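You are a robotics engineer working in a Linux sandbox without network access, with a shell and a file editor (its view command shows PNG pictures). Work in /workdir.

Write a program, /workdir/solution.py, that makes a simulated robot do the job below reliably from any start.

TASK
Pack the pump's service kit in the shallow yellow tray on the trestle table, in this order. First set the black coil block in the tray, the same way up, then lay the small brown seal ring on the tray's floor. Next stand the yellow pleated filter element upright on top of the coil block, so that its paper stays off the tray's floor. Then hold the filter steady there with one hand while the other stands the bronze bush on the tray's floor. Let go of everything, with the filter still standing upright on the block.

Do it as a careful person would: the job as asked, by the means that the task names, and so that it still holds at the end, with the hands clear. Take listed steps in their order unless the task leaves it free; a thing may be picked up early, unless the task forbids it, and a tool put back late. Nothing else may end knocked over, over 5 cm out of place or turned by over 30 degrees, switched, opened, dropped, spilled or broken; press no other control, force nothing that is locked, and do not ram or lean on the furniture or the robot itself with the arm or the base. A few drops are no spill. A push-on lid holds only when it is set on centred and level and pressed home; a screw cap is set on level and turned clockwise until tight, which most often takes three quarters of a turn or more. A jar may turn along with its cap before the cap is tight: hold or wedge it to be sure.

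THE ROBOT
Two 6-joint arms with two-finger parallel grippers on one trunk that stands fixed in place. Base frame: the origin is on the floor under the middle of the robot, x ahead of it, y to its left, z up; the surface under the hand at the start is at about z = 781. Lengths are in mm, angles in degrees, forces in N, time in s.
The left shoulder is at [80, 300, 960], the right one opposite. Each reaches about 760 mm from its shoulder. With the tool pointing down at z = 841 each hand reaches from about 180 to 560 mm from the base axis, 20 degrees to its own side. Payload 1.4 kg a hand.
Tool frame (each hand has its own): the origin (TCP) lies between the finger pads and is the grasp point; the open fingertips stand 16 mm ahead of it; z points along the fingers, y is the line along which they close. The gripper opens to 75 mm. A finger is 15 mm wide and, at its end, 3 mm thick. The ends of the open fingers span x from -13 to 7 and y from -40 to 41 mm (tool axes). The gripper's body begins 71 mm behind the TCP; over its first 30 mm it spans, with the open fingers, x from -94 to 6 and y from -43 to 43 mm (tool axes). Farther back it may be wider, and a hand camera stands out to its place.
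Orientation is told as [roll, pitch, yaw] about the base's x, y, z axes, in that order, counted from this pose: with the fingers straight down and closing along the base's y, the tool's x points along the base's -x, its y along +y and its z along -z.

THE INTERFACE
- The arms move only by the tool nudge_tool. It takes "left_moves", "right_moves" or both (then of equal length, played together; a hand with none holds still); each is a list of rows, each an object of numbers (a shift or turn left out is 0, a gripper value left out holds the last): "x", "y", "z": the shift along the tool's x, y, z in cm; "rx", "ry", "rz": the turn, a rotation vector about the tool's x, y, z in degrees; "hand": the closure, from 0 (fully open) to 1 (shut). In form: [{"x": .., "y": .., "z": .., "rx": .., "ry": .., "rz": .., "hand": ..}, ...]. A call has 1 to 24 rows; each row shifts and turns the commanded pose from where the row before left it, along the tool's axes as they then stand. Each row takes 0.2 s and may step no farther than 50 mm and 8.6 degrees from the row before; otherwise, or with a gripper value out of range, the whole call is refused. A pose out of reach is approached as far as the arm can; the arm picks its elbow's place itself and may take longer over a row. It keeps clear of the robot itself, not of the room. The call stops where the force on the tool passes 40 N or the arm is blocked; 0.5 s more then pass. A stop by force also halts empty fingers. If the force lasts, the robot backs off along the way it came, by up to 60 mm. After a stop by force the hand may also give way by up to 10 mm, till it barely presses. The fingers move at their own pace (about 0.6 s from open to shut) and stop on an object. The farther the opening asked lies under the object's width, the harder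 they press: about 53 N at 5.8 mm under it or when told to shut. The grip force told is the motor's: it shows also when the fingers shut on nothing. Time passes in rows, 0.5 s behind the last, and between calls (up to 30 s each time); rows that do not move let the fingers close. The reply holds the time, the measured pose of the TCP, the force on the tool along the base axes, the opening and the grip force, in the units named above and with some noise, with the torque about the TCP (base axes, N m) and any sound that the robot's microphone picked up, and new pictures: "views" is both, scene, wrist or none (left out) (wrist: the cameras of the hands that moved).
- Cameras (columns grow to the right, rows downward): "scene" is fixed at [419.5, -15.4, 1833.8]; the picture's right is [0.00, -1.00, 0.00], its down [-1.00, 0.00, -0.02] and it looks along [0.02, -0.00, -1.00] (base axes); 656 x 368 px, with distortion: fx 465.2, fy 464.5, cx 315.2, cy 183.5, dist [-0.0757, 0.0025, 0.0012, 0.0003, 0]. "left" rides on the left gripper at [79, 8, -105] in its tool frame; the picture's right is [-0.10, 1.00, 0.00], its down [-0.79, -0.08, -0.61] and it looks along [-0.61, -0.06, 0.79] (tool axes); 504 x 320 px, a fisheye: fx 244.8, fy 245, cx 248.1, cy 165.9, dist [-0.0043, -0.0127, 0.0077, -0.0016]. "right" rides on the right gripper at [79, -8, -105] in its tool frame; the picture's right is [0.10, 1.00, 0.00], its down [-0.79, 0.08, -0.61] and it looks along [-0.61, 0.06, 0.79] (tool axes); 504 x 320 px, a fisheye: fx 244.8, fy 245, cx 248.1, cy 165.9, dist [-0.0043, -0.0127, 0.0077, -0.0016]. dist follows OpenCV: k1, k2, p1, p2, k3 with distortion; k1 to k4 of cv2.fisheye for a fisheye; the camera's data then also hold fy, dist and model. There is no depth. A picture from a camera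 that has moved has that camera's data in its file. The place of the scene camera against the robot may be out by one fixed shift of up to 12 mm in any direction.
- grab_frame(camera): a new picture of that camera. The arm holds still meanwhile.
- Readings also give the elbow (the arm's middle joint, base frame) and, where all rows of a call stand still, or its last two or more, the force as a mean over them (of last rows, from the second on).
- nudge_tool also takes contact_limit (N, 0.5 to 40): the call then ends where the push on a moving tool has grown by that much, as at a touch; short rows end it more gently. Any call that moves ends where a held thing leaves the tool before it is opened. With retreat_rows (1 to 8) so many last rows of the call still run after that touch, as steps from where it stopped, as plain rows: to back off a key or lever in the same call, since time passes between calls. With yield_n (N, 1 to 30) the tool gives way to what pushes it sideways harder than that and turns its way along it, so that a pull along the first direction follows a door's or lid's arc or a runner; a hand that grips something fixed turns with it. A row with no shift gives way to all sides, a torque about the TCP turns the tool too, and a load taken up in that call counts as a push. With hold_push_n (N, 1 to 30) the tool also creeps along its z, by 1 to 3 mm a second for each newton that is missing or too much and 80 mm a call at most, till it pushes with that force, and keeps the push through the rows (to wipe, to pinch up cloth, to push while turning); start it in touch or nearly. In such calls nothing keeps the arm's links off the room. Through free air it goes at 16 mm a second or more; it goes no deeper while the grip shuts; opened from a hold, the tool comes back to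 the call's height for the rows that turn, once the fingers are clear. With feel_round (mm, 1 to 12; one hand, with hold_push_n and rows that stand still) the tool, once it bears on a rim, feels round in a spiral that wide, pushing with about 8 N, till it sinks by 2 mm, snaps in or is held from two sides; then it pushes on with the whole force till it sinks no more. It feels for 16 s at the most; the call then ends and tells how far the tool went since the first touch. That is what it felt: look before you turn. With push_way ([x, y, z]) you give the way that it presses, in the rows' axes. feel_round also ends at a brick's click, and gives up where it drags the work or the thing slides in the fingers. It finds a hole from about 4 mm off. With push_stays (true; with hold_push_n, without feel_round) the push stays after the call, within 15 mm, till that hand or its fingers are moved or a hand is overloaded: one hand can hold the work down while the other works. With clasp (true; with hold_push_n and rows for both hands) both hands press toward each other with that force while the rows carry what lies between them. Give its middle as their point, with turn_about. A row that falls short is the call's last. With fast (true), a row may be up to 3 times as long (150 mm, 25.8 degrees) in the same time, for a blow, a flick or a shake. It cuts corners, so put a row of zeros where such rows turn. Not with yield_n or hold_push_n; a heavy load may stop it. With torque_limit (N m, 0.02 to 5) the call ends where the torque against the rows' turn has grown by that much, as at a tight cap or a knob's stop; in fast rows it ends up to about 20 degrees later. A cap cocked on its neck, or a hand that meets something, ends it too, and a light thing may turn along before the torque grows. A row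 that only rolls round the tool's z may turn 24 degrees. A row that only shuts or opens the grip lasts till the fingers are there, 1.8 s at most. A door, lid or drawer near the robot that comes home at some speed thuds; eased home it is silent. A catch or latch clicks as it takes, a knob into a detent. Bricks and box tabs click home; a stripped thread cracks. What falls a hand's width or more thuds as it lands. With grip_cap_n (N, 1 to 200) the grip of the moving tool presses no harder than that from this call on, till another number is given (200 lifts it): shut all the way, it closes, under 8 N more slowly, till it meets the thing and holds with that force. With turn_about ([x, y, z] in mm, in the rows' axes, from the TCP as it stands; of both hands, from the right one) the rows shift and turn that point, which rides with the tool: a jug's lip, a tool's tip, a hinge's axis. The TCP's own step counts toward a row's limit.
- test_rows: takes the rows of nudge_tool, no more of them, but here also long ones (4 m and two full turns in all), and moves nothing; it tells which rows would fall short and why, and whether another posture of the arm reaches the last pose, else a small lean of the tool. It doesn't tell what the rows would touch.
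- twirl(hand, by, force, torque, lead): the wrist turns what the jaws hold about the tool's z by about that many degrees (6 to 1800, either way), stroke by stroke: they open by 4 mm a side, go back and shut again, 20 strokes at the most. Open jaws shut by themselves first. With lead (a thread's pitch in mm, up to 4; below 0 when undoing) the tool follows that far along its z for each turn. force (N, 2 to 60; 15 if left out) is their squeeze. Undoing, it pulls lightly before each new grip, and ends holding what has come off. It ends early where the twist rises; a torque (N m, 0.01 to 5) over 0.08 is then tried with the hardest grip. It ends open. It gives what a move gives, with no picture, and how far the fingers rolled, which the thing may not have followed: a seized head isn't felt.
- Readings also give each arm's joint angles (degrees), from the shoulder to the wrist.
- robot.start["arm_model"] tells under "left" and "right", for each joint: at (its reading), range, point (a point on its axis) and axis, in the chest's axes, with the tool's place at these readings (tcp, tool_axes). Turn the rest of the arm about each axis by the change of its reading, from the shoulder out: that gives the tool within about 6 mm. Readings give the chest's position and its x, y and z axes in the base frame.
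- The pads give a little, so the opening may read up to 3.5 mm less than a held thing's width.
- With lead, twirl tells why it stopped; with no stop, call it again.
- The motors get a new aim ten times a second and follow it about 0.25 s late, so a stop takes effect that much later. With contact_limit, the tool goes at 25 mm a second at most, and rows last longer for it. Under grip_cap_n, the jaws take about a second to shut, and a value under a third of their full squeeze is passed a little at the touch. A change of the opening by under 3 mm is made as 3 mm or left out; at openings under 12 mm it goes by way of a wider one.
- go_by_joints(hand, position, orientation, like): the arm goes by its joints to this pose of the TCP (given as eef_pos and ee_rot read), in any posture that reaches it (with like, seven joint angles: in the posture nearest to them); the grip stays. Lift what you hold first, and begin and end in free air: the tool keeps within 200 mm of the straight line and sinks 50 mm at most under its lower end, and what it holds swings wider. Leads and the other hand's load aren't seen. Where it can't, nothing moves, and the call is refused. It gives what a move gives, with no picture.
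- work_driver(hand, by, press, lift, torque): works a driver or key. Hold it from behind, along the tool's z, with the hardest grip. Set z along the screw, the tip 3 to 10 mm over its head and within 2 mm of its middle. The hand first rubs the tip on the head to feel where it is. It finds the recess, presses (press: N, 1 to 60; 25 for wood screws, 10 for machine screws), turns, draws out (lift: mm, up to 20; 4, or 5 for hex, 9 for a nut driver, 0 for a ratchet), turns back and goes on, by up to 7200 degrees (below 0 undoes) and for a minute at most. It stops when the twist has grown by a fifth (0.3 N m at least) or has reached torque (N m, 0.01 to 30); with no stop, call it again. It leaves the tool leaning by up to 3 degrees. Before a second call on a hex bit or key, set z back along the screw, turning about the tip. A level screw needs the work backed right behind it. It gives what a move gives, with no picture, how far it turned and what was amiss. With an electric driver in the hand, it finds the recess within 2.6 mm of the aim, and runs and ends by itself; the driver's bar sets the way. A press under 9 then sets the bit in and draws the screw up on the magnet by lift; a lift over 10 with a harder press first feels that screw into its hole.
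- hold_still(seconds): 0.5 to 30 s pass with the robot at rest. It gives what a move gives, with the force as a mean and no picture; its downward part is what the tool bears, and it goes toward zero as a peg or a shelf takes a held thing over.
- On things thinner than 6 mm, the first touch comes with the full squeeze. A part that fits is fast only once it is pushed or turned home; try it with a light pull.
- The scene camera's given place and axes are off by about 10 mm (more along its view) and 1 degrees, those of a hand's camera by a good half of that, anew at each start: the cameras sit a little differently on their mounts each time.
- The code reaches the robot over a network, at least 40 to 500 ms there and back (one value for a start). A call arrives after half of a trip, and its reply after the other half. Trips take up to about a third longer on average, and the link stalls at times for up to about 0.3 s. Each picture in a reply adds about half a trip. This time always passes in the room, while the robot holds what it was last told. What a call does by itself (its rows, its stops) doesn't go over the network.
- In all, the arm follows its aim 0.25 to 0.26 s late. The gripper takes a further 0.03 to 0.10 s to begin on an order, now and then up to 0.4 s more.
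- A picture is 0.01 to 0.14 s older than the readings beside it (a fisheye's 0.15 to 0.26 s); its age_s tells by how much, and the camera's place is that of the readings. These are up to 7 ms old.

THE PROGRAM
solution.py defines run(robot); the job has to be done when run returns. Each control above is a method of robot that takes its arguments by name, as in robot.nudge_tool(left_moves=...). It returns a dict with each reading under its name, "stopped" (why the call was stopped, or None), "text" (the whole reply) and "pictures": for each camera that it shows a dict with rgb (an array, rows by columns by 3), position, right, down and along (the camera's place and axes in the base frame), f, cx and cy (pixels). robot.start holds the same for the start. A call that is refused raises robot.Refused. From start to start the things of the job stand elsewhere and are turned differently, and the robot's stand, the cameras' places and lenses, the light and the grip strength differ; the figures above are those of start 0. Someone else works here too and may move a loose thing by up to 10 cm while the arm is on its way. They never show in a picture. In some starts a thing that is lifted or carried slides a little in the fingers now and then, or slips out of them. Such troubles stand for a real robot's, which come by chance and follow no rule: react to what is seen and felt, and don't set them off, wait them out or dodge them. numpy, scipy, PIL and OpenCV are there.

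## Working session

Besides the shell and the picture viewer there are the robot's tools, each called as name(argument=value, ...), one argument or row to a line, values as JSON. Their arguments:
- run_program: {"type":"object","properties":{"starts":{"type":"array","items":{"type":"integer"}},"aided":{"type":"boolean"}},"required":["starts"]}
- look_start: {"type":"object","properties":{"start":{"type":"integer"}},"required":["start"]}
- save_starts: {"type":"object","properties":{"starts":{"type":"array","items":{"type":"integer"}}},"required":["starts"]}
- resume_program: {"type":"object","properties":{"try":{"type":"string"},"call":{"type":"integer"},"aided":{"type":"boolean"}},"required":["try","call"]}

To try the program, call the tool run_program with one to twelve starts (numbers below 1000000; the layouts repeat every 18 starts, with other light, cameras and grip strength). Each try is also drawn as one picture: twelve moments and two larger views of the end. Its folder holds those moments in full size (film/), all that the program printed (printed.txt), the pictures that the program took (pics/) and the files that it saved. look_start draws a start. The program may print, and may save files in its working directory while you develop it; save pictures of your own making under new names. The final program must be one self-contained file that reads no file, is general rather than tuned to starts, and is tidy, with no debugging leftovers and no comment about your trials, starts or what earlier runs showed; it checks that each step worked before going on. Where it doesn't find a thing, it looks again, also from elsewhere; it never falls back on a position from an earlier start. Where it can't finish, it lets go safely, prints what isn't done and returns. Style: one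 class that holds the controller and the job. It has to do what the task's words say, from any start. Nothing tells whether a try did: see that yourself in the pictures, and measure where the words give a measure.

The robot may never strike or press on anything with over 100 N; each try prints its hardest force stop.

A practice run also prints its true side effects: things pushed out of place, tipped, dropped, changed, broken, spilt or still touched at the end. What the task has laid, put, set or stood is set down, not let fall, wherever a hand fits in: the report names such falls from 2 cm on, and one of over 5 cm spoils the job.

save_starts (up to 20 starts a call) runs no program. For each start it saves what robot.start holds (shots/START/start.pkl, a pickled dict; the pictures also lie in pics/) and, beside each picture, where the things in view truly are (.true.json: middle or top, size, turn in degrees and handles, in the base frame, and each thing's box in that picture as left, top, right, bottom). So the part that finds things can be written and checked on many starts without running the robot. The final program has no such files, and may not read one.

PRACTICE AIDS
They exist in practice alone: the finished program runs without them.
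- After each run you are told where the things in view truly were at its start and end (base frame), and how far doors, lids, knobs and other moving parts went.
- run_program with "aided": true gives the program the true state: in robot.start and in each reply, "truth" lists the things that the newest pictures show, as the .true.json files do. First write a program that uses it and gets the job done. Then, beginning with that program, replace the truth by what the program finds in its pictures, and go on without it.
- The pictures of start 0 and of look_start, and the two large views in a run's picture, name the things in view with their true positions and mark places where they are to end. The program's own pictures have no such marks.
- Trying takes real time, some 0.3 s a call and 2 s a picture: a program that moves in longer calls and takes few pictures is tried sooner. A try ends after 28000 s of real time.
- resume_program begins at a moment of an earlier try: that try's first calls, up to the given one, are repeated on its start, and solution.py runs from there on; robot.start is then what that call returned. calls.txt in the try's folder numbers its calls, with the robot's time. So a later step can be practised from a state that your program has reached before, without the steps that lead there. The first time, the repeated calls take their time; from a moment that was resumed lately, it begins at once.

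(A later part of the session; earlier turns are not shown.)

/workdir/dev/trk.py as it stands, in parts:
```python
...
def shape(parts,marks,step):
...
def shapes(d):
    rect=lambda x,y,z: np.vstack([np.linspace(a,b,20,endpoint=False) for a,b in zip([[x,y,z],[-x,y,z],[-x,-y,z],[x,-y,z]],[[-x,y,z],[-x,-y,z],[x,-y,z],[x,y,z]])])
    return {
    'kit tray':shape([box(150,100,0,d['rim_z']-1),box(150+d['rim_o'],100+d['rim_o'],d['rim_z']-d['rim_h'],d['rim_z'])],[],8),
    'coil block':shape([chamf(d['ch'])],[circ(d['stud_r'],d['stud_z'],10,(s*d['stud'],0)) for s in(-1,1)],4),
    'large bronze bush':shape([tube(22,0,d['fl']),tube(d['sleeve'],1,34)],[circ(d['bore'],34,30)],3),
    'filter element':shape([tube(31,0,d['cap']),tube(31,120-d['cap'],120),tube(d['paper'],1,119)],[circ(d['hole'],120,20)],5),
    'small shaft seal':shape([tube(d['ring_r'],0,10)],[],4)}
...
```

View /workdir/dev/a.png

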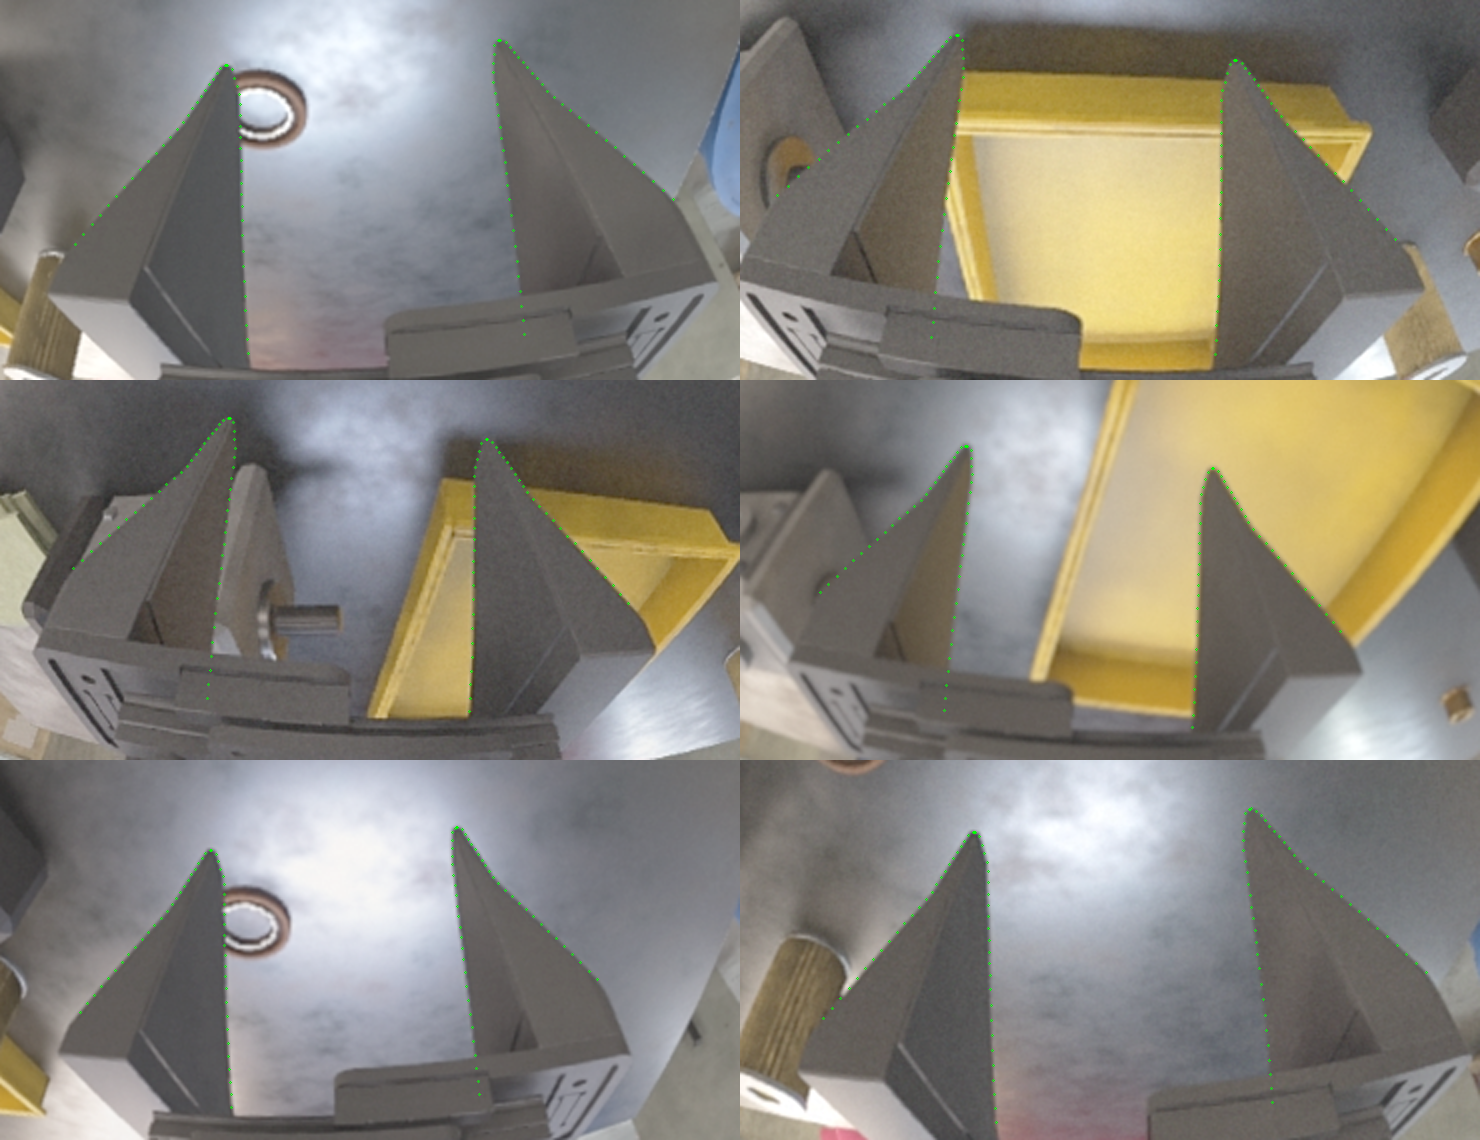

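```bash
mkdir -p /workdir/src; cd /workdir/src; cat > a_geometry.py <<'E'
"""Packs the pump's service kit into the yellow tray.

The parts are found by fitting their outlines to the pictures. Every fit also
refines a model of where the cameras and hands truly are, so the arms are
steered by what is seen rather than by their motor readings alone.
Lengths are in mm, poses are 4x4 matrices, twists are [shift, rotation vector].
"""
from functools import lru_cache
from itertools import product
from types import SimpleNamespace as Record

import cv2
import numpy as np
from numpy.linalg import inv, norm
from scipy.spatial import ConvexHull
from scipy.spatial.transform import Rotation

TRAY, BLOCK, RING, FILTER, BUSH = 'tray', 'coil block', 'seal ring', 'filter element', 'bush'
TABLE = 781.0                      # height of the table top
TRAY_FLOOR = 4.0                   # height of the tray's floor over the table
TRAY_INSIDE = np.array([146.0, 96.0])
WORK_AREA = (200, 860), (-380, 440)

SIDE = {'left': 1, 'right': -1}
JOINT_RANGE = np.array([[-140, -88, 20, -88, -88, -118], [140, 118, 175, 88, 88, 118]])
SAG = np.array([0.07, 0.1, 0.35])  # usual give of shoulder, elbow and wrist, degrees per N m

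# Where each camera's errors lie in the state vector, and how large they may be.
# An arm has joint offsets, give, a twist of its base and a twist of its camera's mount.
SLOTS = {'scene': np.arange(6), 'left': np.arange(6, 27), 'right': np.arange(27, 48)}
SCENE_DOUBT = [10, 10, 15, 0.018, 0.018, 0.018]
ARM_DOUBT = [0.6, 0.8, 0.8, 3, 2, 2.5, 0.06, 0.1, 0.2, 10, 4, 6, 0.012, 0.015, 0.006,
             3.5, 3.5, 6, 0.006, 0.006, 0.006]


# ---------------------------------------------------------------- geometry

def shift(x=0.0, y=0.0, z=0.0):
    pose = np.eye(4)
    pose[:3, 3] = x, y, z
    return pose


def turn(axis, degrees):
    """A turn about the x, y or z axis."""
    i, j = {'x': (1, 2), 'y': (2, 0), 'z': (0, 1)}[axis]
    c, s = np.cos(np.radians(degrees)), np.sin(np.radians(degrees))
    pose = np.eye(4)
    pose[i, i], pose[i, j], pose[j, i], pose[j, j] = c, -s, s, c
    return pose


def frame(rotation, place):
    pose = shift(*place)
    pose[:3, :3] = Rotation.from_matrix(rotation).as_matrix()
    return pose


def twist(vector):
    pose = shift(*vector[:3])
    pose[:3, :3] = cv2.Rodrigues(np.array(vector[3:], float))[0]
    return pose


def between(start, end):
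    """The twist that leads from one pose to another, in the axes of the first."""
    step = inv(start) @ end
    return np.r_[step[:3, 3], Rotation.from_matrix(step[:3, :3]).as_rotvec()]


def apply(pose, points):
    return points @ np.swapaxes(pose[..., :3, :3], -1, -2) + pose[..., None, :3, 3]


def yaw_of(pose):
    """The heading of a pose whose y axis is about level."""
    return np.degrees(np.arctan2(-pose[0, 1], pose[1, 1]))


def apart(first, second):
    """The level distance between two poses."""
    return norm(first[:2, 3] - second[:2, 3])


def circle(radius, z, count=40, x=0.0):
    angle = np.arange(count) * 2 * np.pi / count
    return np.stack([x + radius * np.cos(angle), radius * np.sin(angle), np.full(count, z)], 1)


def drum(radius, bottom, top, count=40, x=0.0):
    return np.vstack([circle(radius, bottom, count, x), circle(radius, top, count, x)])


def box(xs, ys, zs):
    return np.array(list(product(xs, ys, zs)), float)


def slab(half_x, half_y, bottom, top):
    return box((-half_x, half_x), (-half_y, half_y), (bottom, top))


def pieces(start, end, step):
    """Cuts a line into pieces: rows of middle and direction."""
    count = max(1, round(norm(end - start) / step))
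    return [np.r_[start + (end - start) * (i + 0.5) / count, (end - start) / count] for i in range(count)]


def solid(parts, step, marks=(), sharp=True, **extra):
    """A body of convex parts, with points along its edges and along marks on its top."""
    hulls, edges = [], []
    for corners in parts:
        hull = ConvexHull(corners)
        hulls.append(np.unique(hull.equations.round(5), axis=0))
        for face, j in product(range(len(hull.simplices)), range(3)):
            other = hull.neighbors[face, j]
            first, second = hull.equations[[face, other], :3]
            if other > face and first @ second < 0.9999:
                ends = corners[np.delete(hull.simplices[face], j)]
                crease = sharp and first @ second < 0.9
                edges += [np.r_[piece, first, second, crease] for piece in pieces(*ends, step)]
    for mark in marks:
        for ends in zip(mark, np.roll(mark, 1, 0)):
            edges += [np.r_[piece, 0, 0, 1, 0, 0, 1, True] for piece in pieces(*ends, step)]
    edges, corners = np.array(edges), np.vstack(parts)
    middle = (corners.min(0) + corners.max(0)) / 2
    return Record(hulls=hulls, points=edges[:, :3], tangents=edges[:, 3:6], faces=(edges[:, 6:9], edges[:, 9:12]),
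                  crease=edges[:, 12] > 0, corners=corners, middle=middle,
                  radius=norm(corners - middle, axis=1).max(), **extra)


def hidden(body, points, eye, margin):
    """Which points the body, grown by the margin, hides from the eye (all in the body's axes)."""
    covered = np.zeros(len(points), bool)
    for planes in body.hulls:
        near = points @ planes[:, :3].T + planes[:, 3] - margin
        far = planes[:, :3] @ eye + planes[:, 3] - margin
        crossing = near / np.where(np.abs(near - far) < 1e-9, 1e-9, near - far)
        enter = np.where(near > 0, np.where(far > 0, 2, crossing), 0).max(1)
        leave = np.where(far > 0, np.where(near > 0, -1, crossing), 1).min(1)
        covered |= enter < leave
    return covered


def clearance(points, obstacles, enough=40.0):
    """For each set of points, its least distance from the obstacles (pairs of body and pose)."""
    room = np.full(points.shape[:-1], enough)
    for body, pose in obstacles:
        local = apply(inv(pose), points)
        near = ((local > body.corners.min(0) - enough) & (local < body.corners.max(0) + enough)).all(-1)
        for planes in body.hulls:
            room[near] = np.minimum(room[near], (local[near] @ planes[:, :3].T + planes[:, 3]).max(1))
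    return room.min(-1)


# ---------------------------------------------------------------- the parts

# width, pinch: how wide a part is and how high over its foot it is gripped; pad: where on
# the fingers; squeeze: with what force; skin: points that show its colour, warm or not.
SHAPES = {
    TRAY: solid([slab(150, 100, 0, 44), slab(154, 104, 41.3, 45.3)], 8, sharp=False,
                skin=slab(150, 100, 45.4, 45.5), warm=True, round=False),
    BLOCK: solid([np.vstack([slab(57, 22, 0, 65), slab(65, 22, 8, 57), slab(57, 30, 8, 57)])], 4,
                 [circle(4, 66.5, 10, x) for x in (-40, 40)],
                 skin=box((-52, -22, 0, 22, 52), (-14, 14), (65.2,)), warm=False, round=False,
                 width=60, pinch=43, pad=(0, 0, 0), squeeze=200),
    RING: solid([drum(25.7, 0, 10)], 4, [circle(18, 10, 30)],
                skin=circle(22, 10.2, 16), warm=True, round=True,
                width=51, pinch=8, pad=(2, 0, 11), squeeze=10),
    FILTER: solid([drum(31, 0, 3), drum(30, 1, 119), drum(31, 117, 120)], 5, [circle(11.8, 120, 20)],
                  skin=np.vstack([drum(30.3, 40, 85, 12), circle(5, 120.2, 4)]), warm=True, round=True,
                  width=60, pinch=85, pad=(-3, 0, 0), squeeze=25),
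    BUSH: solid([drum(22, 0, 4), drum(18, 1, 34)], 3, [circle(11.8, 34, 30)],
                skin=np.vstack([circle(18.3, 20, 12), circle(15, 34.2, 12)]), warm=True, round=True,
                width=36, pinch=21, pad=(0, 0, 6), squeeze=35),
}
BODIES = {**SHAPES, TRAY: solid([box((146 * s, 154 * s), (-104, 104), (0, 45.3)) for s in (-1, 1)]
                                + [box((-154, 154), (96 * s, 104 * s), (0, 45.3)) for s in (-1, 1)], 50)}


# ---------------------------------------------------------------- the robot

UPPER_ARM = solid([slab(45, 45, -40, 300)], 50)
FOREARM = solid([box((-100, 30), (-45, 45), (-40, 110)), box((-100, -20), (-40, 40), (110, 280))], 50)


def shoulder(hand):
    return shift(60, 300 * SIDE[hand], 960)


def mount(hand):
    """The nominal pose of a hand's camera in its tool frame."""
    s = SIDE[hand]
    axes = [[-0.098 * s, 0.995, 0], [-0.787, -0.078 * s, -0.612], [-0.609, -0.0595 * s, 0.791]]
    return frame(np.transpose(axes), (79.2, 7.9 * s, -104.9))


@lru_cache(maxsize=None)
def gripper(hand, opening, whole=True):
    """A hand in its tool frame: whole, or only what its own camera sees."""
    parts = []
    for s in (-1, 1):
        tip, knee, root, heel = (box((far, near), (s * opening / 2, s * (opening / 2 + thick)), (z,))
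                                 for z, far, near, thick in
                                 ((16, -6, 6.5, 2.6), (-14, -26, 8, 6.3), (-52, -62, 8, 22), (-72, -72, 8, 22)))
        parts += [np.vstack([tip, knee]), np.vstack([knee, root, heel])]
    rack = SIDE[hand] * (opening / 2 + np.array([-35, 22]))
    parts += [box((-5, 9), rack, (-72, -58)), box((-94, 7), (-50, 50), (-101, -68))]
    if whole:
        camera = np.array([83, 8 * SIDE[hand], -110])
        parts += [drum(48, -280, -101, 8, -44), drum(84, -205, -135, 8, -44),
                  box((0, 80), camera[1] + np.array([-8, 8]), (-125, -105)), slab(14, 16, -14, 14) + camera]
    return solid(parts, 12)


def finger_edges(opening):
    """The finger edges that stand out in a hand's own picture."""
    lines = [[(6.25, 2.6, 14.4), (8.1, 6.3, -14.6), (8.1, 21.9, -52)],
             [(6.25, 2.6, 14.4), (6.25, 0, 14.4), (-5.8, 0, 14.4), (-25.7, 0, -13), (-40.8, 1.1, -29)]]
    edges = []
    for s, line in product((-1, 1), lines):
        corners = (np.array(line) + (0, opening / 2, 0)) * (1, s, 1)
        for ends in zip(corners, corners[1:]):
            edges += pieces(*ends, 3)
    edges = np.array(edges)
    faces = np.tile([1.0, 0, -1], (len(edges), 1))
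    return Record(hulls=[], points=edges[:, :3], tangents=edges[:, 3:], faces=(faces, faces),
                  crease=np.ones(len(edges), bool), middle=np.zeros(3), radius=50, skin=np.zeros((0, 3)))


def links(hand, joints):
    """The poses of upper arm, forearm, wrist and tool at these joint angles."""
    upper = shoulder(hand) @ turn('z', joints[0]) @ shift(20) @ turn('y', joints[1])
    fore = upper @ shift(z=264) @ turn('y', joints[2])
    wrist = fore @ shift(-60, 0, 245) @ turn('y', joints[3])
    return upper, fore, wrist, wrist @ shift(z=74) @ turn('x', joints[4]) @ turn('z', joints[5]) @ shift(44, 0, 166.2)


def joints_for(hand, tools):
    """The joint angles for one tool pose or many; out of reach the elbow is stretched past its range."""
    x, y, z = np.moveaxis((inv(shoulder(hand)) @ tools @ shift(-44, 0, -166.2))[..., :3, 3], -1, 0)
    swing = np.arctan2(y, x)
    c, s = np.cos(swing)[..., None], np.sin(swing)[..., None]
    ahead, aside = c * tools[..., 0, :] + s * tools[..., 1, :], c * tools[..., 1, :] - s * tools[..., 0, :]
    pitch = np.arctan2(ahead[..., 2], tools[..., 2, 2]) % (2 * np.pi)
    out, up = np.hypot(x, y) - 20 - 74 * np.sin(pitch), z - 74 * np.cos(pitch)
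    fore = np.hypot(245, 60)
    bend = np.arccos(np.clip((out ** 2 + up ** 2 - 264 ** 2 - fore ** 2) / (2 * 264 * fore), -1, 1))
    lean = np.arctan2(out, up) - np.arctan2(fore * np.sin(bend), 264 + fore * np.cos(bend))
    elbow = bend + np.arctan2(60, 245)
    return np.degrees(np.stack([swing, lean, elbow, pitch - lean - elbow, np.arcsin(np.clip(-aside[..., 2], -1, 1)),
                                np.arctan2(aside[..., 0], aside[..., 1])], -1))


def weight_torques(hand, joints):
    """What the arm's own weight asks of shoulder, elbow and wrist, in N m."""
    upper, fore, wrist, tool = links(hand, joints)
    points = np.array([upper[:3, 3], fore[:3, 3], wrist[:3, 3], (tool @ shift(-44, 0, -130))[:3, 3]])
    out = points @ turn('z', joints[0])[:3, 0]
    centres, masses = np.array([out[:2].mean(), out[1:3].mean(), out[3]]), np.array([1, 1, 1.2])
    return np.array([masses[i:] @ (centres[i:] - out[i]) for i in range(3)]) * 9.81e-3


def tool_pose(place, heading, tilt):
    """Fingers down, then tilted forward along the heading, closing along a level line."""
    return shift(*place) @ turn('z', heading) @ turn('y', 180 - tilt)


def to_polar(hand, tool):
    """A tool pose as reach, bearing, height, heading off the bearing and tilt, seen from the shoulder."""
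    x, y = tool[:2, 3] - shoulder(hand)[:2, 3]
    bearing, heading = np.degrees(np.arctan2(y, x)), yaw_of(tool)
    tilt = np.degrees(np.arctan2(tool[:3, 2] @ turn('z', heading)[:3, 0], -tool[2, 2]))
    return np.array([np.hypot(x, y), bearing, tool[2, 3], (heading - bearing + 180) % 360 - 180, tilt])


def from_polar(hand, polar):
    reach, bearing, height, heading, tilt = polar
    x, y = (shoulder(hand) @ turn('z', bearing) @ shift(reach))[:2, 3]
    return tool_pose((x, y, height), bearing + heading, tilt)


E
cat > b_vision.py <<'E'
# ---------------------------------------------------------------- pictures

def project(view, points):
    """Camera coordinates to pixels."""
    x, y, z = np.moveaxis(points, -1, 0)
    k = view.dist
    if view.model == 'fisheye':
        off_axis = np.hypot(x, y) + 1e-6
        angle = np.arctan2(off_axis, z)
        square = angle * angle
        scale = angle * (1 + square * (k[0] + square * (k[1] + square * (k[2] + square * k[3])))) / off_axis
        u, v = x * scale, y * scale
    else:
        x, y = x / z, y / z
        square = x * x + y * y
        scale = 1 + square * (k[0] + square * (k[1] + square * k[4]))
        u = x * scale + 2 * k[2] * x * y + k[3] * (square + 2 * x * x)
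        v = y * scale + 2 * k[3] * x * y + k[2] * (square + 2 * y * y)
    return np.stack([view.f * u + view.cx, view.fy * v + view.cy], -1)


def sample(image, pixels):
    """The image's channels at a table of pixels."""
    table = np.ascontiguousarray(pixels, np.float32).reshape(-1, pixels.shape[-2], 2)
    values = [cv2.remap(image, table[i:i + 30000], None, cv2.INTER_LINEAR) for i in range(0, len(table), 30000)]
    return np.concatenate(values).reshape(pixels.shape[:-1] + (-1,))


def read_picture(camera, picture):
    """A picture with its gradients, its edge directions (as doubled angles) and the warmth of its colours."""
    view = Record(camera=camera, **picture)
    view.dist = [float(k) for k in view.dist]
    colours = cv2.GaussianBlur(view.rgb.astype(np.float32), (0, 0), 0.6)
    view.warmth = (colours[..., 0] - colours[..., 2]) / (colours[..., 0] + colours[..., 2] + 20)
    view.light = cv2.GaussianBlur(np.sqrt(view.rgb.astype(np.float32) * 128 + 200), (0, 0), 0.8)
    view.gx, view.gy = (cv2.Sobel(view.light, cv2.CV_32F, i, 1 - i) / 8 for i in (1, 0))
    xx, yy, xy = (view.gx ** 2).sum(2), (view.gy ** 2).sum(2), (view.gx * view.gy).sum(2)
    grain = max(4.0, 2 * float(np.median(xx + yy)))
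    view.field = cv2.GaussianBlur(np.dstack([xx - yy, 2 * xy]) / (xx + yy + grain)[..., None], (0, 0), 0.6)
    return view


def in_sight(view, pose, points, screens):
    """Which points of a body at this pose in the camera lie in the picture and behind no screen."""
    points = apply(pose, points)
    pixels = project(view, points)
    seen = (points[:, 2] > 10) & (pixels > 3).all(1) & (pixels < np.array(view.rgb.shape[1::-1]) - 4).all(1)
    if view.model == 'fisheye':
        seen &= norm(pixels - (view.cx, view.cy), axis=1) < 245
    for body, place in screens:
        back = inv(place)
        seen[seen] = ~hidden(body, apply(back, points[seen]), back[:3, 3], 1.5)
    return seen


def outline(view, shape, pose, screens):
    """The edge points of a shape that should show in the picture, or None if they are too few."""
    eye = inv(pose)[:3, 3]
    first, second = (((eye - shape.points) * face).sum(1) > 0 for face in shape.faces)
    chosen = np.flatnonzero((first != second) | (first & second & shape.crease))
    chosen = chosen[~hidden(shape, shape.points[chosen], eye, -0.15)]
    seen = in_sight(view, pose, shape.points[chosen], screens)
    if seen.sum() < 12:
        return None
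    points = shape.points[chosen[seen]]
    pixels = project(view, apply(pose, points))
    along = project(view, apply(pose, points + shape.tangents[chosen[seen]])) - pixels
    length = norm(along, axis=1) + 1e-9
    normals = along[:, ::-1] * (-1, 1) / length[:, None]
    slope = np.stack([((project(view, apply(pose, points + 0.01 * axis)) - pixels) * normals).sum(1) / 0.01
                      for axis in np.eye(3)], 1)
    return Record(points=points, pixels=pixels, normals=normals, weights=np.minimum(length / 3, 1),
                  share=seen.mean(), slope=np.hstack([slope, np.cross(points, slope)]))


def agreement(view, edge, pixels):
    """How well the picture's edges run along an outline drawn at these pixels: 0 by chance, 1 at best."""
    x, y = edge.normals.T
    doubled = np.stack([x * x - y * y, 2 * x * y], 1) * edge.weights[:, None]
    return np.tensordot(sample(view.field, pixels), doubled.astype(np.float32), 2) / (edge.weights.sum() + 5)


def scan(view, shape, pose, spread, screens):
    """Tries a grid of poses within the spread (a root of a twist's covariance): best score and pose."""
    edge = outline(view, shape, pose, screens)
    if edge is None:
        return 0, pose
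    weights = np.sqrt(edge.weights / edge.weights.sum())[:, None]
    _, sizes, axes = np.linalg.svd(edge.slope @ spread * weights, full_matrices=False)
    counts = (2.4 * sizes[:3]).astype(int)
    if np.prod(2 * counts + 1) > 80000:
        return 0, pose
    grid = np.stack(np.meshgrid(*(np.arange(-n, n + 1) * 1.3 / (size + 1e-9) for n, size in zip(counts, sizes))), -1)
    grid = grid[norm(grid, axis=-1) < 3.3]
    twists = axes[:3] @ spread.T
    motions = np.stack([(t[:3] + np.cross(t[3:], edge.points)) @ pose[:3, :3].T for t in twists])
    points = np.tensordot(grid.astype(np.float32), motions.astype(np.float32), 1)
    points += apply(pose, edge.points)
    scores = agreement(view, edge, project(view, points)) - 0.004 * (grid ** 2).sum(1)
    return scores.max(), pose @ twist(grid[scores.argmax()] @ twists)


def nearest_edges(view, edge, reach):
    """For each outline point: how far off, across the outline, the picture's edge lies, and how sure that is."""
    offsets = np.arange(-reach - 1, reach + 1.01, 0.5)
    normals = edge.normals[:, None]
    pixels = edge.pixels[:, None] + offsets[:, None] * normals
    strength = norm(sample(view.gx, pixels) * normals[..., :1] + sample(view.gy, pixels) * normals[..., 1:], axis=-1)
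    before, peak, after = strength[:, :-2], strength[:, 1:-1], strength[:, 2:]
    merit = np.where((peak >= before) & (peak > after), np.sqrt(peak) * np.exp(-0.85 * (offsets[1:-1] / reach) ** 2), 0)
    best = np.arange(len(merit)), merit.argmax(1)
    before, peak, after = before[best], peak[best], after[best]
    fraction = np.clip(0.25 * (before - after) / np.minimum(before - 2 * peak + after, -1e-6), -0.5, 0.5)
    return offsets[1:-1][best[1]] + fraction, (merit[best] > 0) * np.clip((peak - 1.5) / 4, 0, 1)


def match(view, shape, guess, spread, screens):
    """Fits a shape to the picture near a guessed pose. Returns None where it is out of sight."""
    score, pose = scan(view, shape, guess, spread, screens)
    if score <= 0:
        return None
    prior = inv(spread @ spread.T)
    for reach in (4, 3, 2, 2):
        edge = outline(view, shape, pose, screens)
        if edge is None:
            return None
        gaps, trust = nearest_edges(view, edge, reach)
        step, back = np.zeros(6), -between(guess, pose)
        for _ in range(4):
            weights = trust * edge.weights / (1 + ((gaps - edge.slope @ step) * 4 / reach) ** 2) ** 2
            information = edge.slope.T @ (edge.slope * weights[:, None])
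            pull = edge.slope.T @ (weights * gaps)
            step = np.linalg.solve(information + prior, pull + prior @ back)
        pose = pose @ twist(step)
    score = float(agreement(view, edge, project(view, apply(pose, edge.points))))
    skin = shape.skin[~hidden(shape, shape.skin, inv(pose)[:3, 3], 0)]
    skin = skin[in_sight(view, pose, skin, screens)]
    if len(skin):
        warm = np.clip((sample(view.warmth, project(view, apply(pose, skin))) - 0.04) / 0.1, 0, 1).mean()
        score *= min(1, 0.4 + (warm if shape.warm else 1 - warm))
    # A blurred or slightly wrong outline errs as a whole, most of all in its distance.
    eye = inv(pose)[:3, 3]
    blur = 0.3 * norm(eye) / view.f
    doubt = np.diag([0.4 ** 2 + blur ** 2] * 3 + [0.003 ** 2 + (blur / shape.radius) ** 2] * 3)
    doubt[:3, :3] += np.outer(eye, eye) * (blur / shape.radius) ** 2
    covariance = inv(information + np.diag([1e-4] * 3 + [0.1] * 3))
    return Record(pose=pose, score=score, share=edge.share, offset=covariance @ (pull - information @ step),
                  covariance=2 * covariance + doubt)


def plan_view(view, eye, image, height):
    """An image seen from above on a level plane, over the work area, 2 mm to the pixel."""
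    xs, ys = (np.arange(low - 150, high + 150, 2.0) for low, high in WORK_AREA)
    grid = np.stack(np.meshgrid(xs, ys, [height]), -1)[:, :, 0]
    points = apply(inv(eye), grid)
    return sample(image, project(view, points))[..., 0] * (points[..., 2] > 20), grid


def tray_guesses(view, eye):
    """Poses for the tray, from large yellow patches."""
    warmth, grid = plan_view(view, eye, view.warmth, TABLE + 40)
    patches = cv2.morphologyEx((warmth > 0.25).astype(np.uint8), cv2.MORPH_OPEN, np.ones((3, 3), np.uint8))
    guesses = []
    for contour in cv2.findContours(patches, cv2.RETR_EXTERNAL, cv2.CHAIN_APPROX_SIMPLE)[0]:
        (column, row), (long, short), angle = cv2.minAreaRect(contour)
        if long < short:
            long, short, angle = short, long, angle + 90
        if 110 < long < 230 and 70 < short < 170:
            x, y = grid[0, 0, :2] + (2 * column, 2 * row)
            guesses.append(shift(x, y, TABLE) @ turn('z', angle))
    return guesses


def block_guesses(view, eye):
    """Poses for the coil block, from pairs of bright spots as far apart as its studs."""
    light, grid = plan_view(view, eye, view.light.min(2), TABLE + 68)
    spots = cv2.GaussianBlur(light - cv2.morphologyEx(light, cv2.MORPH_OPEN, np.ones((9, 9), np.uint8)), (0, 0), 1.2)
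    around = cv2.dilate(spots, 1 - cv2.circle(np.zeros((15, 15), np.uint8), (7, 7), 5, 1, -1))
    peaks = (spots == cv2.dilate(spots, np.ones((7, 7), np.uint8))) & (spots > 1.5 * around + 4)
    studs = grid[peaks][np.argsort((around - spots)[peaks])[:60], :2]
    return [shift(*(a + b) / 2, TABLE) @ turn('z', np.degrees(np.arctan2(*(a - b)[::-1])))
            for i, a in enumerate(studs) for b in studs[:i] if abs(norm(a - b) - 80) < 7]


E
cat > t_det.py <<'E'
import sys,pickle,json,time
exec(open('a_geometry.py').read()+open('b_vision.py').read())
np.set_printoptions(precision=2,suppress=True,linewidth=200)
NAMES={'kit tray':TRAY,'coil block':BLOCK,'small shaft seal':RING,'filter element':FILTER,'large bronze bush':BUSH}
for i in range(int(sys.argv[1]),int(sys.argv[2])):
    s=pickle.load(open(f'../shots/{i}/start.pkl','rb')); t0=time.time()
    tr={NAMES[t['name']]:t for t in json.load(open(f'../shots/{i}/pics/000_scene.true.json'))['things'] if t['name'] in NAMES}
    v=read_picture('scene',s['pictures']['scene']); eye=frame(np.transpose([v.right,v.down,v.along]),v.position)
    screens=[];found={}
    out=f'{i} {s["chest position"]} '
    for name in (TRAY,FILTER,BLOCK,BUSH,RING):
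        if name==TRAY: G=tray_guesses(v,eye); sp=np.diag([8,8,8,.02,.02,.04])
        elif name==BLOCK: G=block_guesses(v,eye); sp=np.diag([3,3,8,.02,.02,.04])
        else: G=[shift(x,y,TABLE) for x in np.arange(*WORK_AREA[0],55) for y in np.arange(*WORK_AREA[1],55)]; sp=np.diag([12,12,5,.02,.02,.02])
        R=sorted([scan(v,SHAPES[name],inv(eye)@g,sp,screens) for g in G],key=lambda r:-r[0])[:10]
        M=[m for m in (match(v,SHAPES[name],r[1],np.diag([3,3,8,.02,.02,.02]),screens) for r in R) if m]
        M=[m for m in M if all(apart(eye@m.pose,p)>35 for n,p in found.items() if n!=TRAY)]
        M.sort(key=lambda m:-m.score)
        if not M: out+=f'| {name} none'; continue
        b=M[0]; found[name]=eye@b.pose; screens.append((BODIES[name],b.pose))
        sec=[m.score for m in M if apart(eye@m.pose,eye@b.pose)>15]
        e=found[name][:2,3]-tr[name]['centre'][:2] if name in tr else np.array([999,999])
        out+='| %s %d %.2f/%.2f (%d %d)'%(name[:4],len(G),b.score,max(sec+[0]),*e)
    print(out,'%.1fs'%(time.time()-t0),flush=True)
E
export OMP_NUM_THREADS=1; python t_det.py 0 9 > /tmp/d1 2>&1 & python t_det.py 9 18 > /tmp/d2 2>&1; wait; cat /tmp/d1 /tmp/d2
```

```text
0 [-0.1, -0.0, 960.0] | tray 1 0.82/0.00 (6 -7)| filt 180 0.85/0.33 (4 -8)| coil 5 0.53/0.07 (4 -9)| bush 180 0.75/0.60 (1 -8)| seal 180 0.76/0.40 (0 -11) 1.9s
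1 [-0.1, -0.1, 960.0] | tray 1 0.79/0.00 (-2 -16)| filt 180 0.63/0.29 (0 -11)| coil 3 0.60/0.11 (-1 -11)| bush 180 0.53/0.53 (-278 -126)| seal 180 0.45/0.37 (275 100) 1.6s
2 [-0.0, 0.0, 960.0] | tray 1 0.81/0.00 (-4 4)| filt 180 0.85/0.16 (-4 1)| coil 1 0.61/0.00 (-2 1)| bush 180 0.50/0.45 (-6 0)| seal 180 0.73/0.37 (-4 1) 2.1s
3 [-0.2, 0.1, 960.0] | tray 1 0.91/0.00 (21 -14)| filt 180 0.88/0.43 (22 -15)| coil 1 0.51/0.00 (20 -14)| bush 180 0.70/0.51 (23 -13)| seal 180 0.68/0.22 (20 -13) 1.5s
4 [-0.2, 0.1, 959.9] | tray 1 0.89/0.00 (22 -8)| filt 180 0.77/0.24 (32 -3)| coil 2 0.44/0.00 (24 -7)| bush 180 0.62/0.46 (28 -1)| seal 180 0.62/0.38 (22 -2) 1.6s
5 [0.0, -0.0, 959.8] | tray 1 0.92/0.00 (1 0)| filt 180 0.83/0.24 (-4 0)| coil 5 0.51/0.11 (-4 -1)| bush 180 0.63/0.48 (-7 0)| seal 180 0.66/0.21 (-8 -2) 1.6s
6 [0.2, 0.0, 960.1] | tray 1 0.86/0.00 (-6 -21)| filt 180 0.72/0.25 (4 -22)| coil 2 0.65/0.14 (-3 -19)| bush 180 0.62/0.54 (1 -20)| seal 180 0.59/0.35 (0 -17) 2.3s
7 [0.1, 0.0, 960.1] | tray 1 0.84/0.00 (26 -12)| filt 180 0.81/0.36 (33 -12)| coil 2 0.54/0.00 (27 -9)| bush 180 0.62/0.46 (40 -12)| seal 180 0.71/0.51 (35 -3) 1.8s
8 [-0.1, 0.0, 960.1] | tray 1 0.78/0.00 (-23 -1)| filt 180 0.88/0.24 (-23 -3)| coil 2 0.55/0.10 (-29 -1)| bush 180 0.70/0.50 (-25 1)| seal 180 0.69/0.37 (-30 0) 2.0s
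9 [0.0, -0.0, 959.9] | tray 1 0.82/0.00 (-1 0)| filt 180 0.76/0.31 (0 0)| coil 1 0.55/0.00 (0 -1)| bush 180 0.68/0.57 (1 0)| seal 180 0.74/0.26 (0 -3) 1.8s
10 [-0.1, 0.0, 959.9] | tray 1 0.90/0.00 (7 -2)| filt 180 0.88/0.21 (15 1)| coil 5 0.53/0.13 (13 5)| bush 180 0.73/0.44 (17 6)| seal 180 0.67/0.14 (9 7) 1.6s
11 [-0.1, 0.1, 960.1] | tray 1 0.93/0.00 (-33 3)| filt 180 0.86/0.22 (-30 2)| coil 1 0.52/0.00 (-29 4)| bush 180 0.72/0.55 (-30 0)| seal 180 0.72/0.00 (-31 6) 1.5s
12 [0.1, 0.1, 960.0] | tray 1 0.66/0.00 (4 11)| filt 180 0.83/0.43 (17 21)| coil 4 0.50/0.08 (6 14)| bush 180 0.72/0.46 (8 13)| seal 180 0.71/0.28 (9 18) 1.8s
13 [0.1, -0.1, 959.9] | tray 1 0.82/0.00 (-10 14)| filt 180 0.81/0.49 (-13 6)| coil 1 0.40/0.00 (-8 7)| bush 180 0.68/0.41 (-9 2)| seal 180 0.69/0.20 (-8 1) 1.5s
14 [0.1, -0.0, 959.9] | tray 1 0.92/0.00 (-7 9)| filt 180 0.74/0.36 (1 11)| coil 3 0.48/0.04 (-6 9)| bush 180 0.70/0.63 (-278 260)| seal 180 0.54/0.11 (267 -243) 1.6s
15 [0.2, -0.0, 960.0] | tray 1 0.91/0.00 (-21 18)| filt 180 0.73/0.35 (-21 14)| coil 3 0.67/0.09 (-20 15)| bush 180 0.68/0.51 (-20 13)| seal 180 0.73/0.35 (-20 13) 1.8s
16 [-0.1, 0.1, 960.0] | tray 1 0.90/0.00 (0 3)| filt 180 0.77/0.27 (2 11)| coil 1 0.60/0.00 (-4 5)| bush 180 0.21/0.18 (-168 3)| seal 180 0.38/0.37 (42 -347) 1.6s
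17 [0.1, -0.1, 960.0] | tray 1 0.81/0.00 (5 -9)| filt 180 0.83/0.20 (3 -12)| coil 4 0.52/0.05 (5 -11)| bush 180 0.72/0.57 (0 -13)| seal 180 0.69/0.23 (5 -16) 1.6s
```

```bash
cd /workdir/src; cat > c_job.py <<'E'
# ---------------------------------------------------------------- the job

STEPS = [(BLOCK, 'the coil block is not set in the tray'),
         (RING, 'the seal ring is not laid in the tray'),
         (FILTER, 'the filter is not stood on the coil block'),
         (BUSH, 'the bush is not stood in the tray with the filter held')]
TILTS = np.array([0, 10, 20, 30, 38, 44, 50, 58, 66, 74, 82])
STANDOFF, HOVER = 70, 25
SEEN, FOUND = 0.3, 0.38            # scores that confirm a part where it is expected, and elsewhere


class KitPacker:
    """The controller and the job. A step that goes wrong raises RuntimeError and is planned anew."""

    def __init__(self, robot):
        self.robot = robot
        self.reading = dict(robot.start)
        self.doubt = np.r_[SCENE_DOUBT, ARM_DOUBT, ARM_DOUBT]
        self.prior = np.zeros(len(self.doubt))
        self.state = self.prior.copy()
        self.covariance = np.diag(self.doubt ** 2)
        self.sightings = []
        self.things = {}                         # name -> where in the state its place lies
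        self.held = dict.fromkeys(SIDE)          # hand -> the part it grips
        self.keep_out = [(solid([box((-150, 170), (-400, 400), (600, 965))], 500), np.eye(4))]
        self.free_table = None
        self.holder = self.helper = self.bush_spot = None
        self.finished = 0

    # ------------------------------------------------------------ where things truly are

    def motor_pose(self, hand):
        rotation = Rotation.from_euler('xyz', self.reading[hand + '_ee_rot'], degrees=True).as_matrix()
        return frame(rotation @ np.diag([-1, 1, -1]), self.reading[hand + '_eef_pos'])

    def load(self, hand):
        held = self.held[hand]
        return SHAPES[held.name].mass if held and held.lifted else 0

    def posture(self, hand):
        joints = joints_for(hand, self.motor_pose(hand))
        return joints, weight_torques(hand, joints, self.load(hand))

    @staticmethod
    def base(hand, state):
        return shoulder(hand) @ twist(state[SLOTS[hand][9:15]]) @ inv(shoulder(hand))

    @staticmethod
    def lens(hand, state):
        return mount(hand) @ twist(state[SLOTS[hand][15:]])

    @staticmethod
    def joint_errors(hand, torques, state):
        errors = state[SLOTS[hand]]
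        return errors[:6] + np.r_[0, (SAG + errors[6:9]) * torques, 0, 0]

    def arm(self, hand, posture, state):
        joints, torques = posture
        return self.base(hand, state) @ links(hand, joints + self.joint_errors(hand, torques, state))

    def tool(self, hand):
        return self.arm(hand, self.posture(hand), self.state)[-1]

    def eye(self, shot, state):
        if shot.camera == 'scene':
            return shot.nominal @ twist(state[SLOTS['scene']])
        return self.arm(shot.camera, shot.posture, state)[-1] @ self.lens(shot.camera, state)

    @staticmethod
    def place_of(thing, state):
        x, y, z, yaw = state[thing.slots]
        return shift(x, y, z) @ turn('z', yaw) @ thing.attitude

    def pose(self, name):
        if name not in self.things:
            raise RuntimeError(f'the {name} is not found')
        return self.place_of(self.things[name], self.state)

    def in_camera(self, shot, thing, state):
        """The pose in the camera of a part or, without one, of the camera's own fingers."""
        if thing is None:
            return inv(self.lens(shot.camera, state))
        return inv(self.eye(shot, state)) @ self.place_of(thing, state)

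    def sensitivity(self, shot, thing):
        """That pose, the slots of the state it depends on, and how it twists with them."""
        slots = np.r_[SLOTS[shot.camera], thing.slots] if thing else SLOTS[shot.camera][15:]
        pose, columns = self.in_camera(shot, thing, self.state), []
        for slot in slots:
            state = self.state.copy()
            state[slot] += 1e-4
            columns.append(between(pose, self.in_camera(shot, thing, state)) / 1e-4)
        return pose, slots, np.transpose(columns)

    def locate(self, name, pose, doubt, attitude=np.eye(4)):
        """Starts a new estimate for a part that has come to rest near this pose."""
        pose = pose @ inv(attitude)
        values, doubts = [*pose[:2, 3], self.support(name, pose), yaw_of(pose)], [doubt, doubt, 0.5, doubt]
        count = len(self.state)
        self.things[name] = Record(slots=np.arange(count, count + 4), attitude=attitude)
        self.state, self.prior, self.doubt = np.r_[self.state, values], np.r_[self.prior, values], np.r_[self.doubt, doubts]
        self.covariance = np.pad(self.covariance, (0, 4)) + np.diag(np.r_[np.zeros(count), doubts] ** 2)

    def lies_over(self, name, pose, half_size):
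        return name in self.things and (np.abs((inv(self.pose(name)) @ pose)[:2, 3]) < half_size).all()

    def support(self, name, pose):
        """The height of the surface that bears a part at about this pose."""
        height = TABLE + TRAY_FLOOR * (name != TRAY and self.lies_over(TRAY, pose, TRAY_INSIDE))
        if name not in (TRAY, BLOCK) and self.lies_over(BLOCK, pose, (65, 30)) and pose[2, 3] > height + 30:
            height += 65
        return height

    def record(self, shot, thing, fit):
        """Adds a sighting and solves again for the whole state; outliers lose their weight."""
        root = np.linalg.cholesky(inv(fit.covariance)).T
        newest = Record(shot=shot, thing=thing, pose=fit.pose, offset=fit.offset, root=root)
        self.sightings.append(newest)
        for sweep in range(3):
            _, newest.slots, newest.slope = self.sensitivity(shot, thing)
            information = np.diag(self.doubt ** -2.0)
            pull = information @ (self.prior - self.state)
            for seen in self.sightings:
                misfit = seen.root @ (seen.offset - between(seen.pose, self.in_camera(seen.shot, seen.thing, self.state)))
                weight = 1 if seen is newest and sweep == 0 else 1 / (1 + misfit @ misfit / 12)
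                slope = seen.root @ seen.slope
                information[np.ix_(seen.slots, seen.slots)] += weight * slope.T @ slope
                pull[seen.slots] += weight * slope.T @ misfit
            self.covariance = inv(information)
            self.state = self.state + self.covariance @ pull

    def gap(self, hand):
        return max(1, round(self.reading[hand + '_opening']))

    def carried(self):
        return [held.name for held in self.held.values() if held and held.lifted]

    def standing(self, but=None):
        """The bodies and poses of the parts at rest."""
        return [(BODIES[name], self.pose(name)) for name in self.things if name != but and name not in self.carried()]

    def arm_bodies(self, hand):
        upper, fore, _, tool = self.arm(hand, self.posture(hand), self.state)
        return [(UPPER_ARM, upper), (FOREARM, fore), (gripper(hand, self.gap(hand)), tool)]

    # ------------------------------------------------------------ looking

    def screens(self, shot, name):
        """All that may hide a part from a camera, in the camera's axes."""
        bodies = self.standing(but=name)
        for hand, held in self.held.items():
            tool = self.tool(hand)
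            bodies += [(gripper(hand, self.gap(hand), False), tool)] if hand == shot.camera else self.arm_bodies(hand)
            if held and held.lifted and held.name != name:
                bodies.append((BODIES[held.name], tool @ held.grip))
        back = inv(self.eye(shot, self.state))
        return [(body, back @ pose) for body, pose in bodies]

    def look(self, camera, *wanted):
        """Takes a picture, learns from it, follows parts that have moved, and tells which it shows."""
        reply = self.robot.grab_frame(camera=camera)
        self.reading.update(reply)
        view = read_picture(camera, reply['pictures'][camera])
        shot = Record(camera=camera, nominal=frame(np.transpose([view.right, view.down, view.along]), view.position),
                      posture=camera in SIDE and self.posture(camera))
        if camera in SIDE:
            self.look_at_hand(view, shot)
        seen, pending = set(), [name for name in self.things if name not in self.carried()]
        while pending:
            fits = {name: self.expect(view, shot, name) for name in pending}
            pending = [name for name in pending if fits[name] and fits[name].score > SEEN and fits[name].in_place]
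            if pending:
                name = max(pending, key=lambda name: fits[name].score)
                if name in wanted and self.follow(view, shot, name, fits[name].score + 0.08):
                    pass
                else:
                    self.record(shot, self.things[name], fits[name])
                seen.add(name)
                pending = [other for other in fits if other != name]
        for name in (TRAY, FILTER, BLOCK, RING, BUSH):
            if name not in seen and name not in self.carried() and (name in wanted or self.in_plain_view(view, shot, name)):
                if self.follow(view, shot, name, FOUND):
                    seen.add(name)
        return seen

    def look_at_hand(self, view, shot):
        """Finds how a carried part sits in the fingers or, from open fingers, how the camera sits on the hand."""
        hand, held = shot.camera, self.held[shot.camera]
        if held and held.lifted:
            shape, lens = SHAPES[held.name], self.lens(hand, self.state)
            spread = np.diag([4, 0.7, 5, 0.01, 0.08, 0.01])
            spread[0, 4] = -shape.pinch * spread[4, 4]
            fit = match(view, shape, inv(lens) @ held.grip, spread, self.screens(shot, held.name))
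            if fit and fit.score > SEEN:
                held.grip = lens @ fit.pose
        elif not held and self.gap(hand) > 50 and sum(s.thing is None and s.shot.camera == hand for s in self.sightings) < 4:
            pose, slots, slope = self.sensitivity(shot, None)
            fit = match(view, finger_edges(self.reading[hand + '_opening']), pose, slope * self.doubt[slots], [])
            if fit and fit.score > FOUND:
                self.record(shot, None, fit)

    def expect(self, view, shot, name):
        """Fits a part where it is expected, and tells whether the fit agrees with that place."""
        pose, slots, slope = self.sensitivity(shot, self.things[name])
        covariance = slope @ self.covariance[np.ix_(slots, slots)] @ slope.T
        spread = np.linalg.cholesky(covariance + np.diag([2.5, 2.5, 1, 0.005, 0.005, 0.015]) ** 2)
        fit = match(view, SHAPES[name], pose, spread, self.screens(shot, name))
        if fit:
            surprise = between(pose, fit.pose) + fit.offset
            fit.in_place = surprise @ inv(covariance + fit.covariance) @ surprise < 25
        return fit

    def in_plain_view(self, view, shot, name):
        """Whether a known part could not have been overlooked."""
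        if name not in self.things:
            return False
        pose, slots, slope = self.sensitivity(shot, self.things[name])
        sure = np.trace(slope[:3] @ self.covariance[np.ix_(slots, slots)] @ slope[:3].T) < 6 ** 2
        edge = outline(view, SHAPES[name], pose, self.screens(shot, name))
        return sure and edge and edge.share > 0.7 and (shot.camera == 'scene' or norm(pose[:3, 3]) < 400)

    def guesses(self, view, shot, name):
        """Poses from which to search for a part, and how far to search round each."""
        eye = self.eye(shot, self.state)
        if name == TRAY:
            poses, spread = tray_guesses(view, eye), [8, 8, 4, 0.01, 0.01, 0.04]
        elif name == BLOCK:
            poses, spread = block_guesses(view, eye), [3, 3, 4, 0.01, 0.01, 0.04]
        else:
            poses = [shift(x, y, TABLE) for x, y in product(*(np.arange(*ends, 50) for ends in WORK_AREA))]
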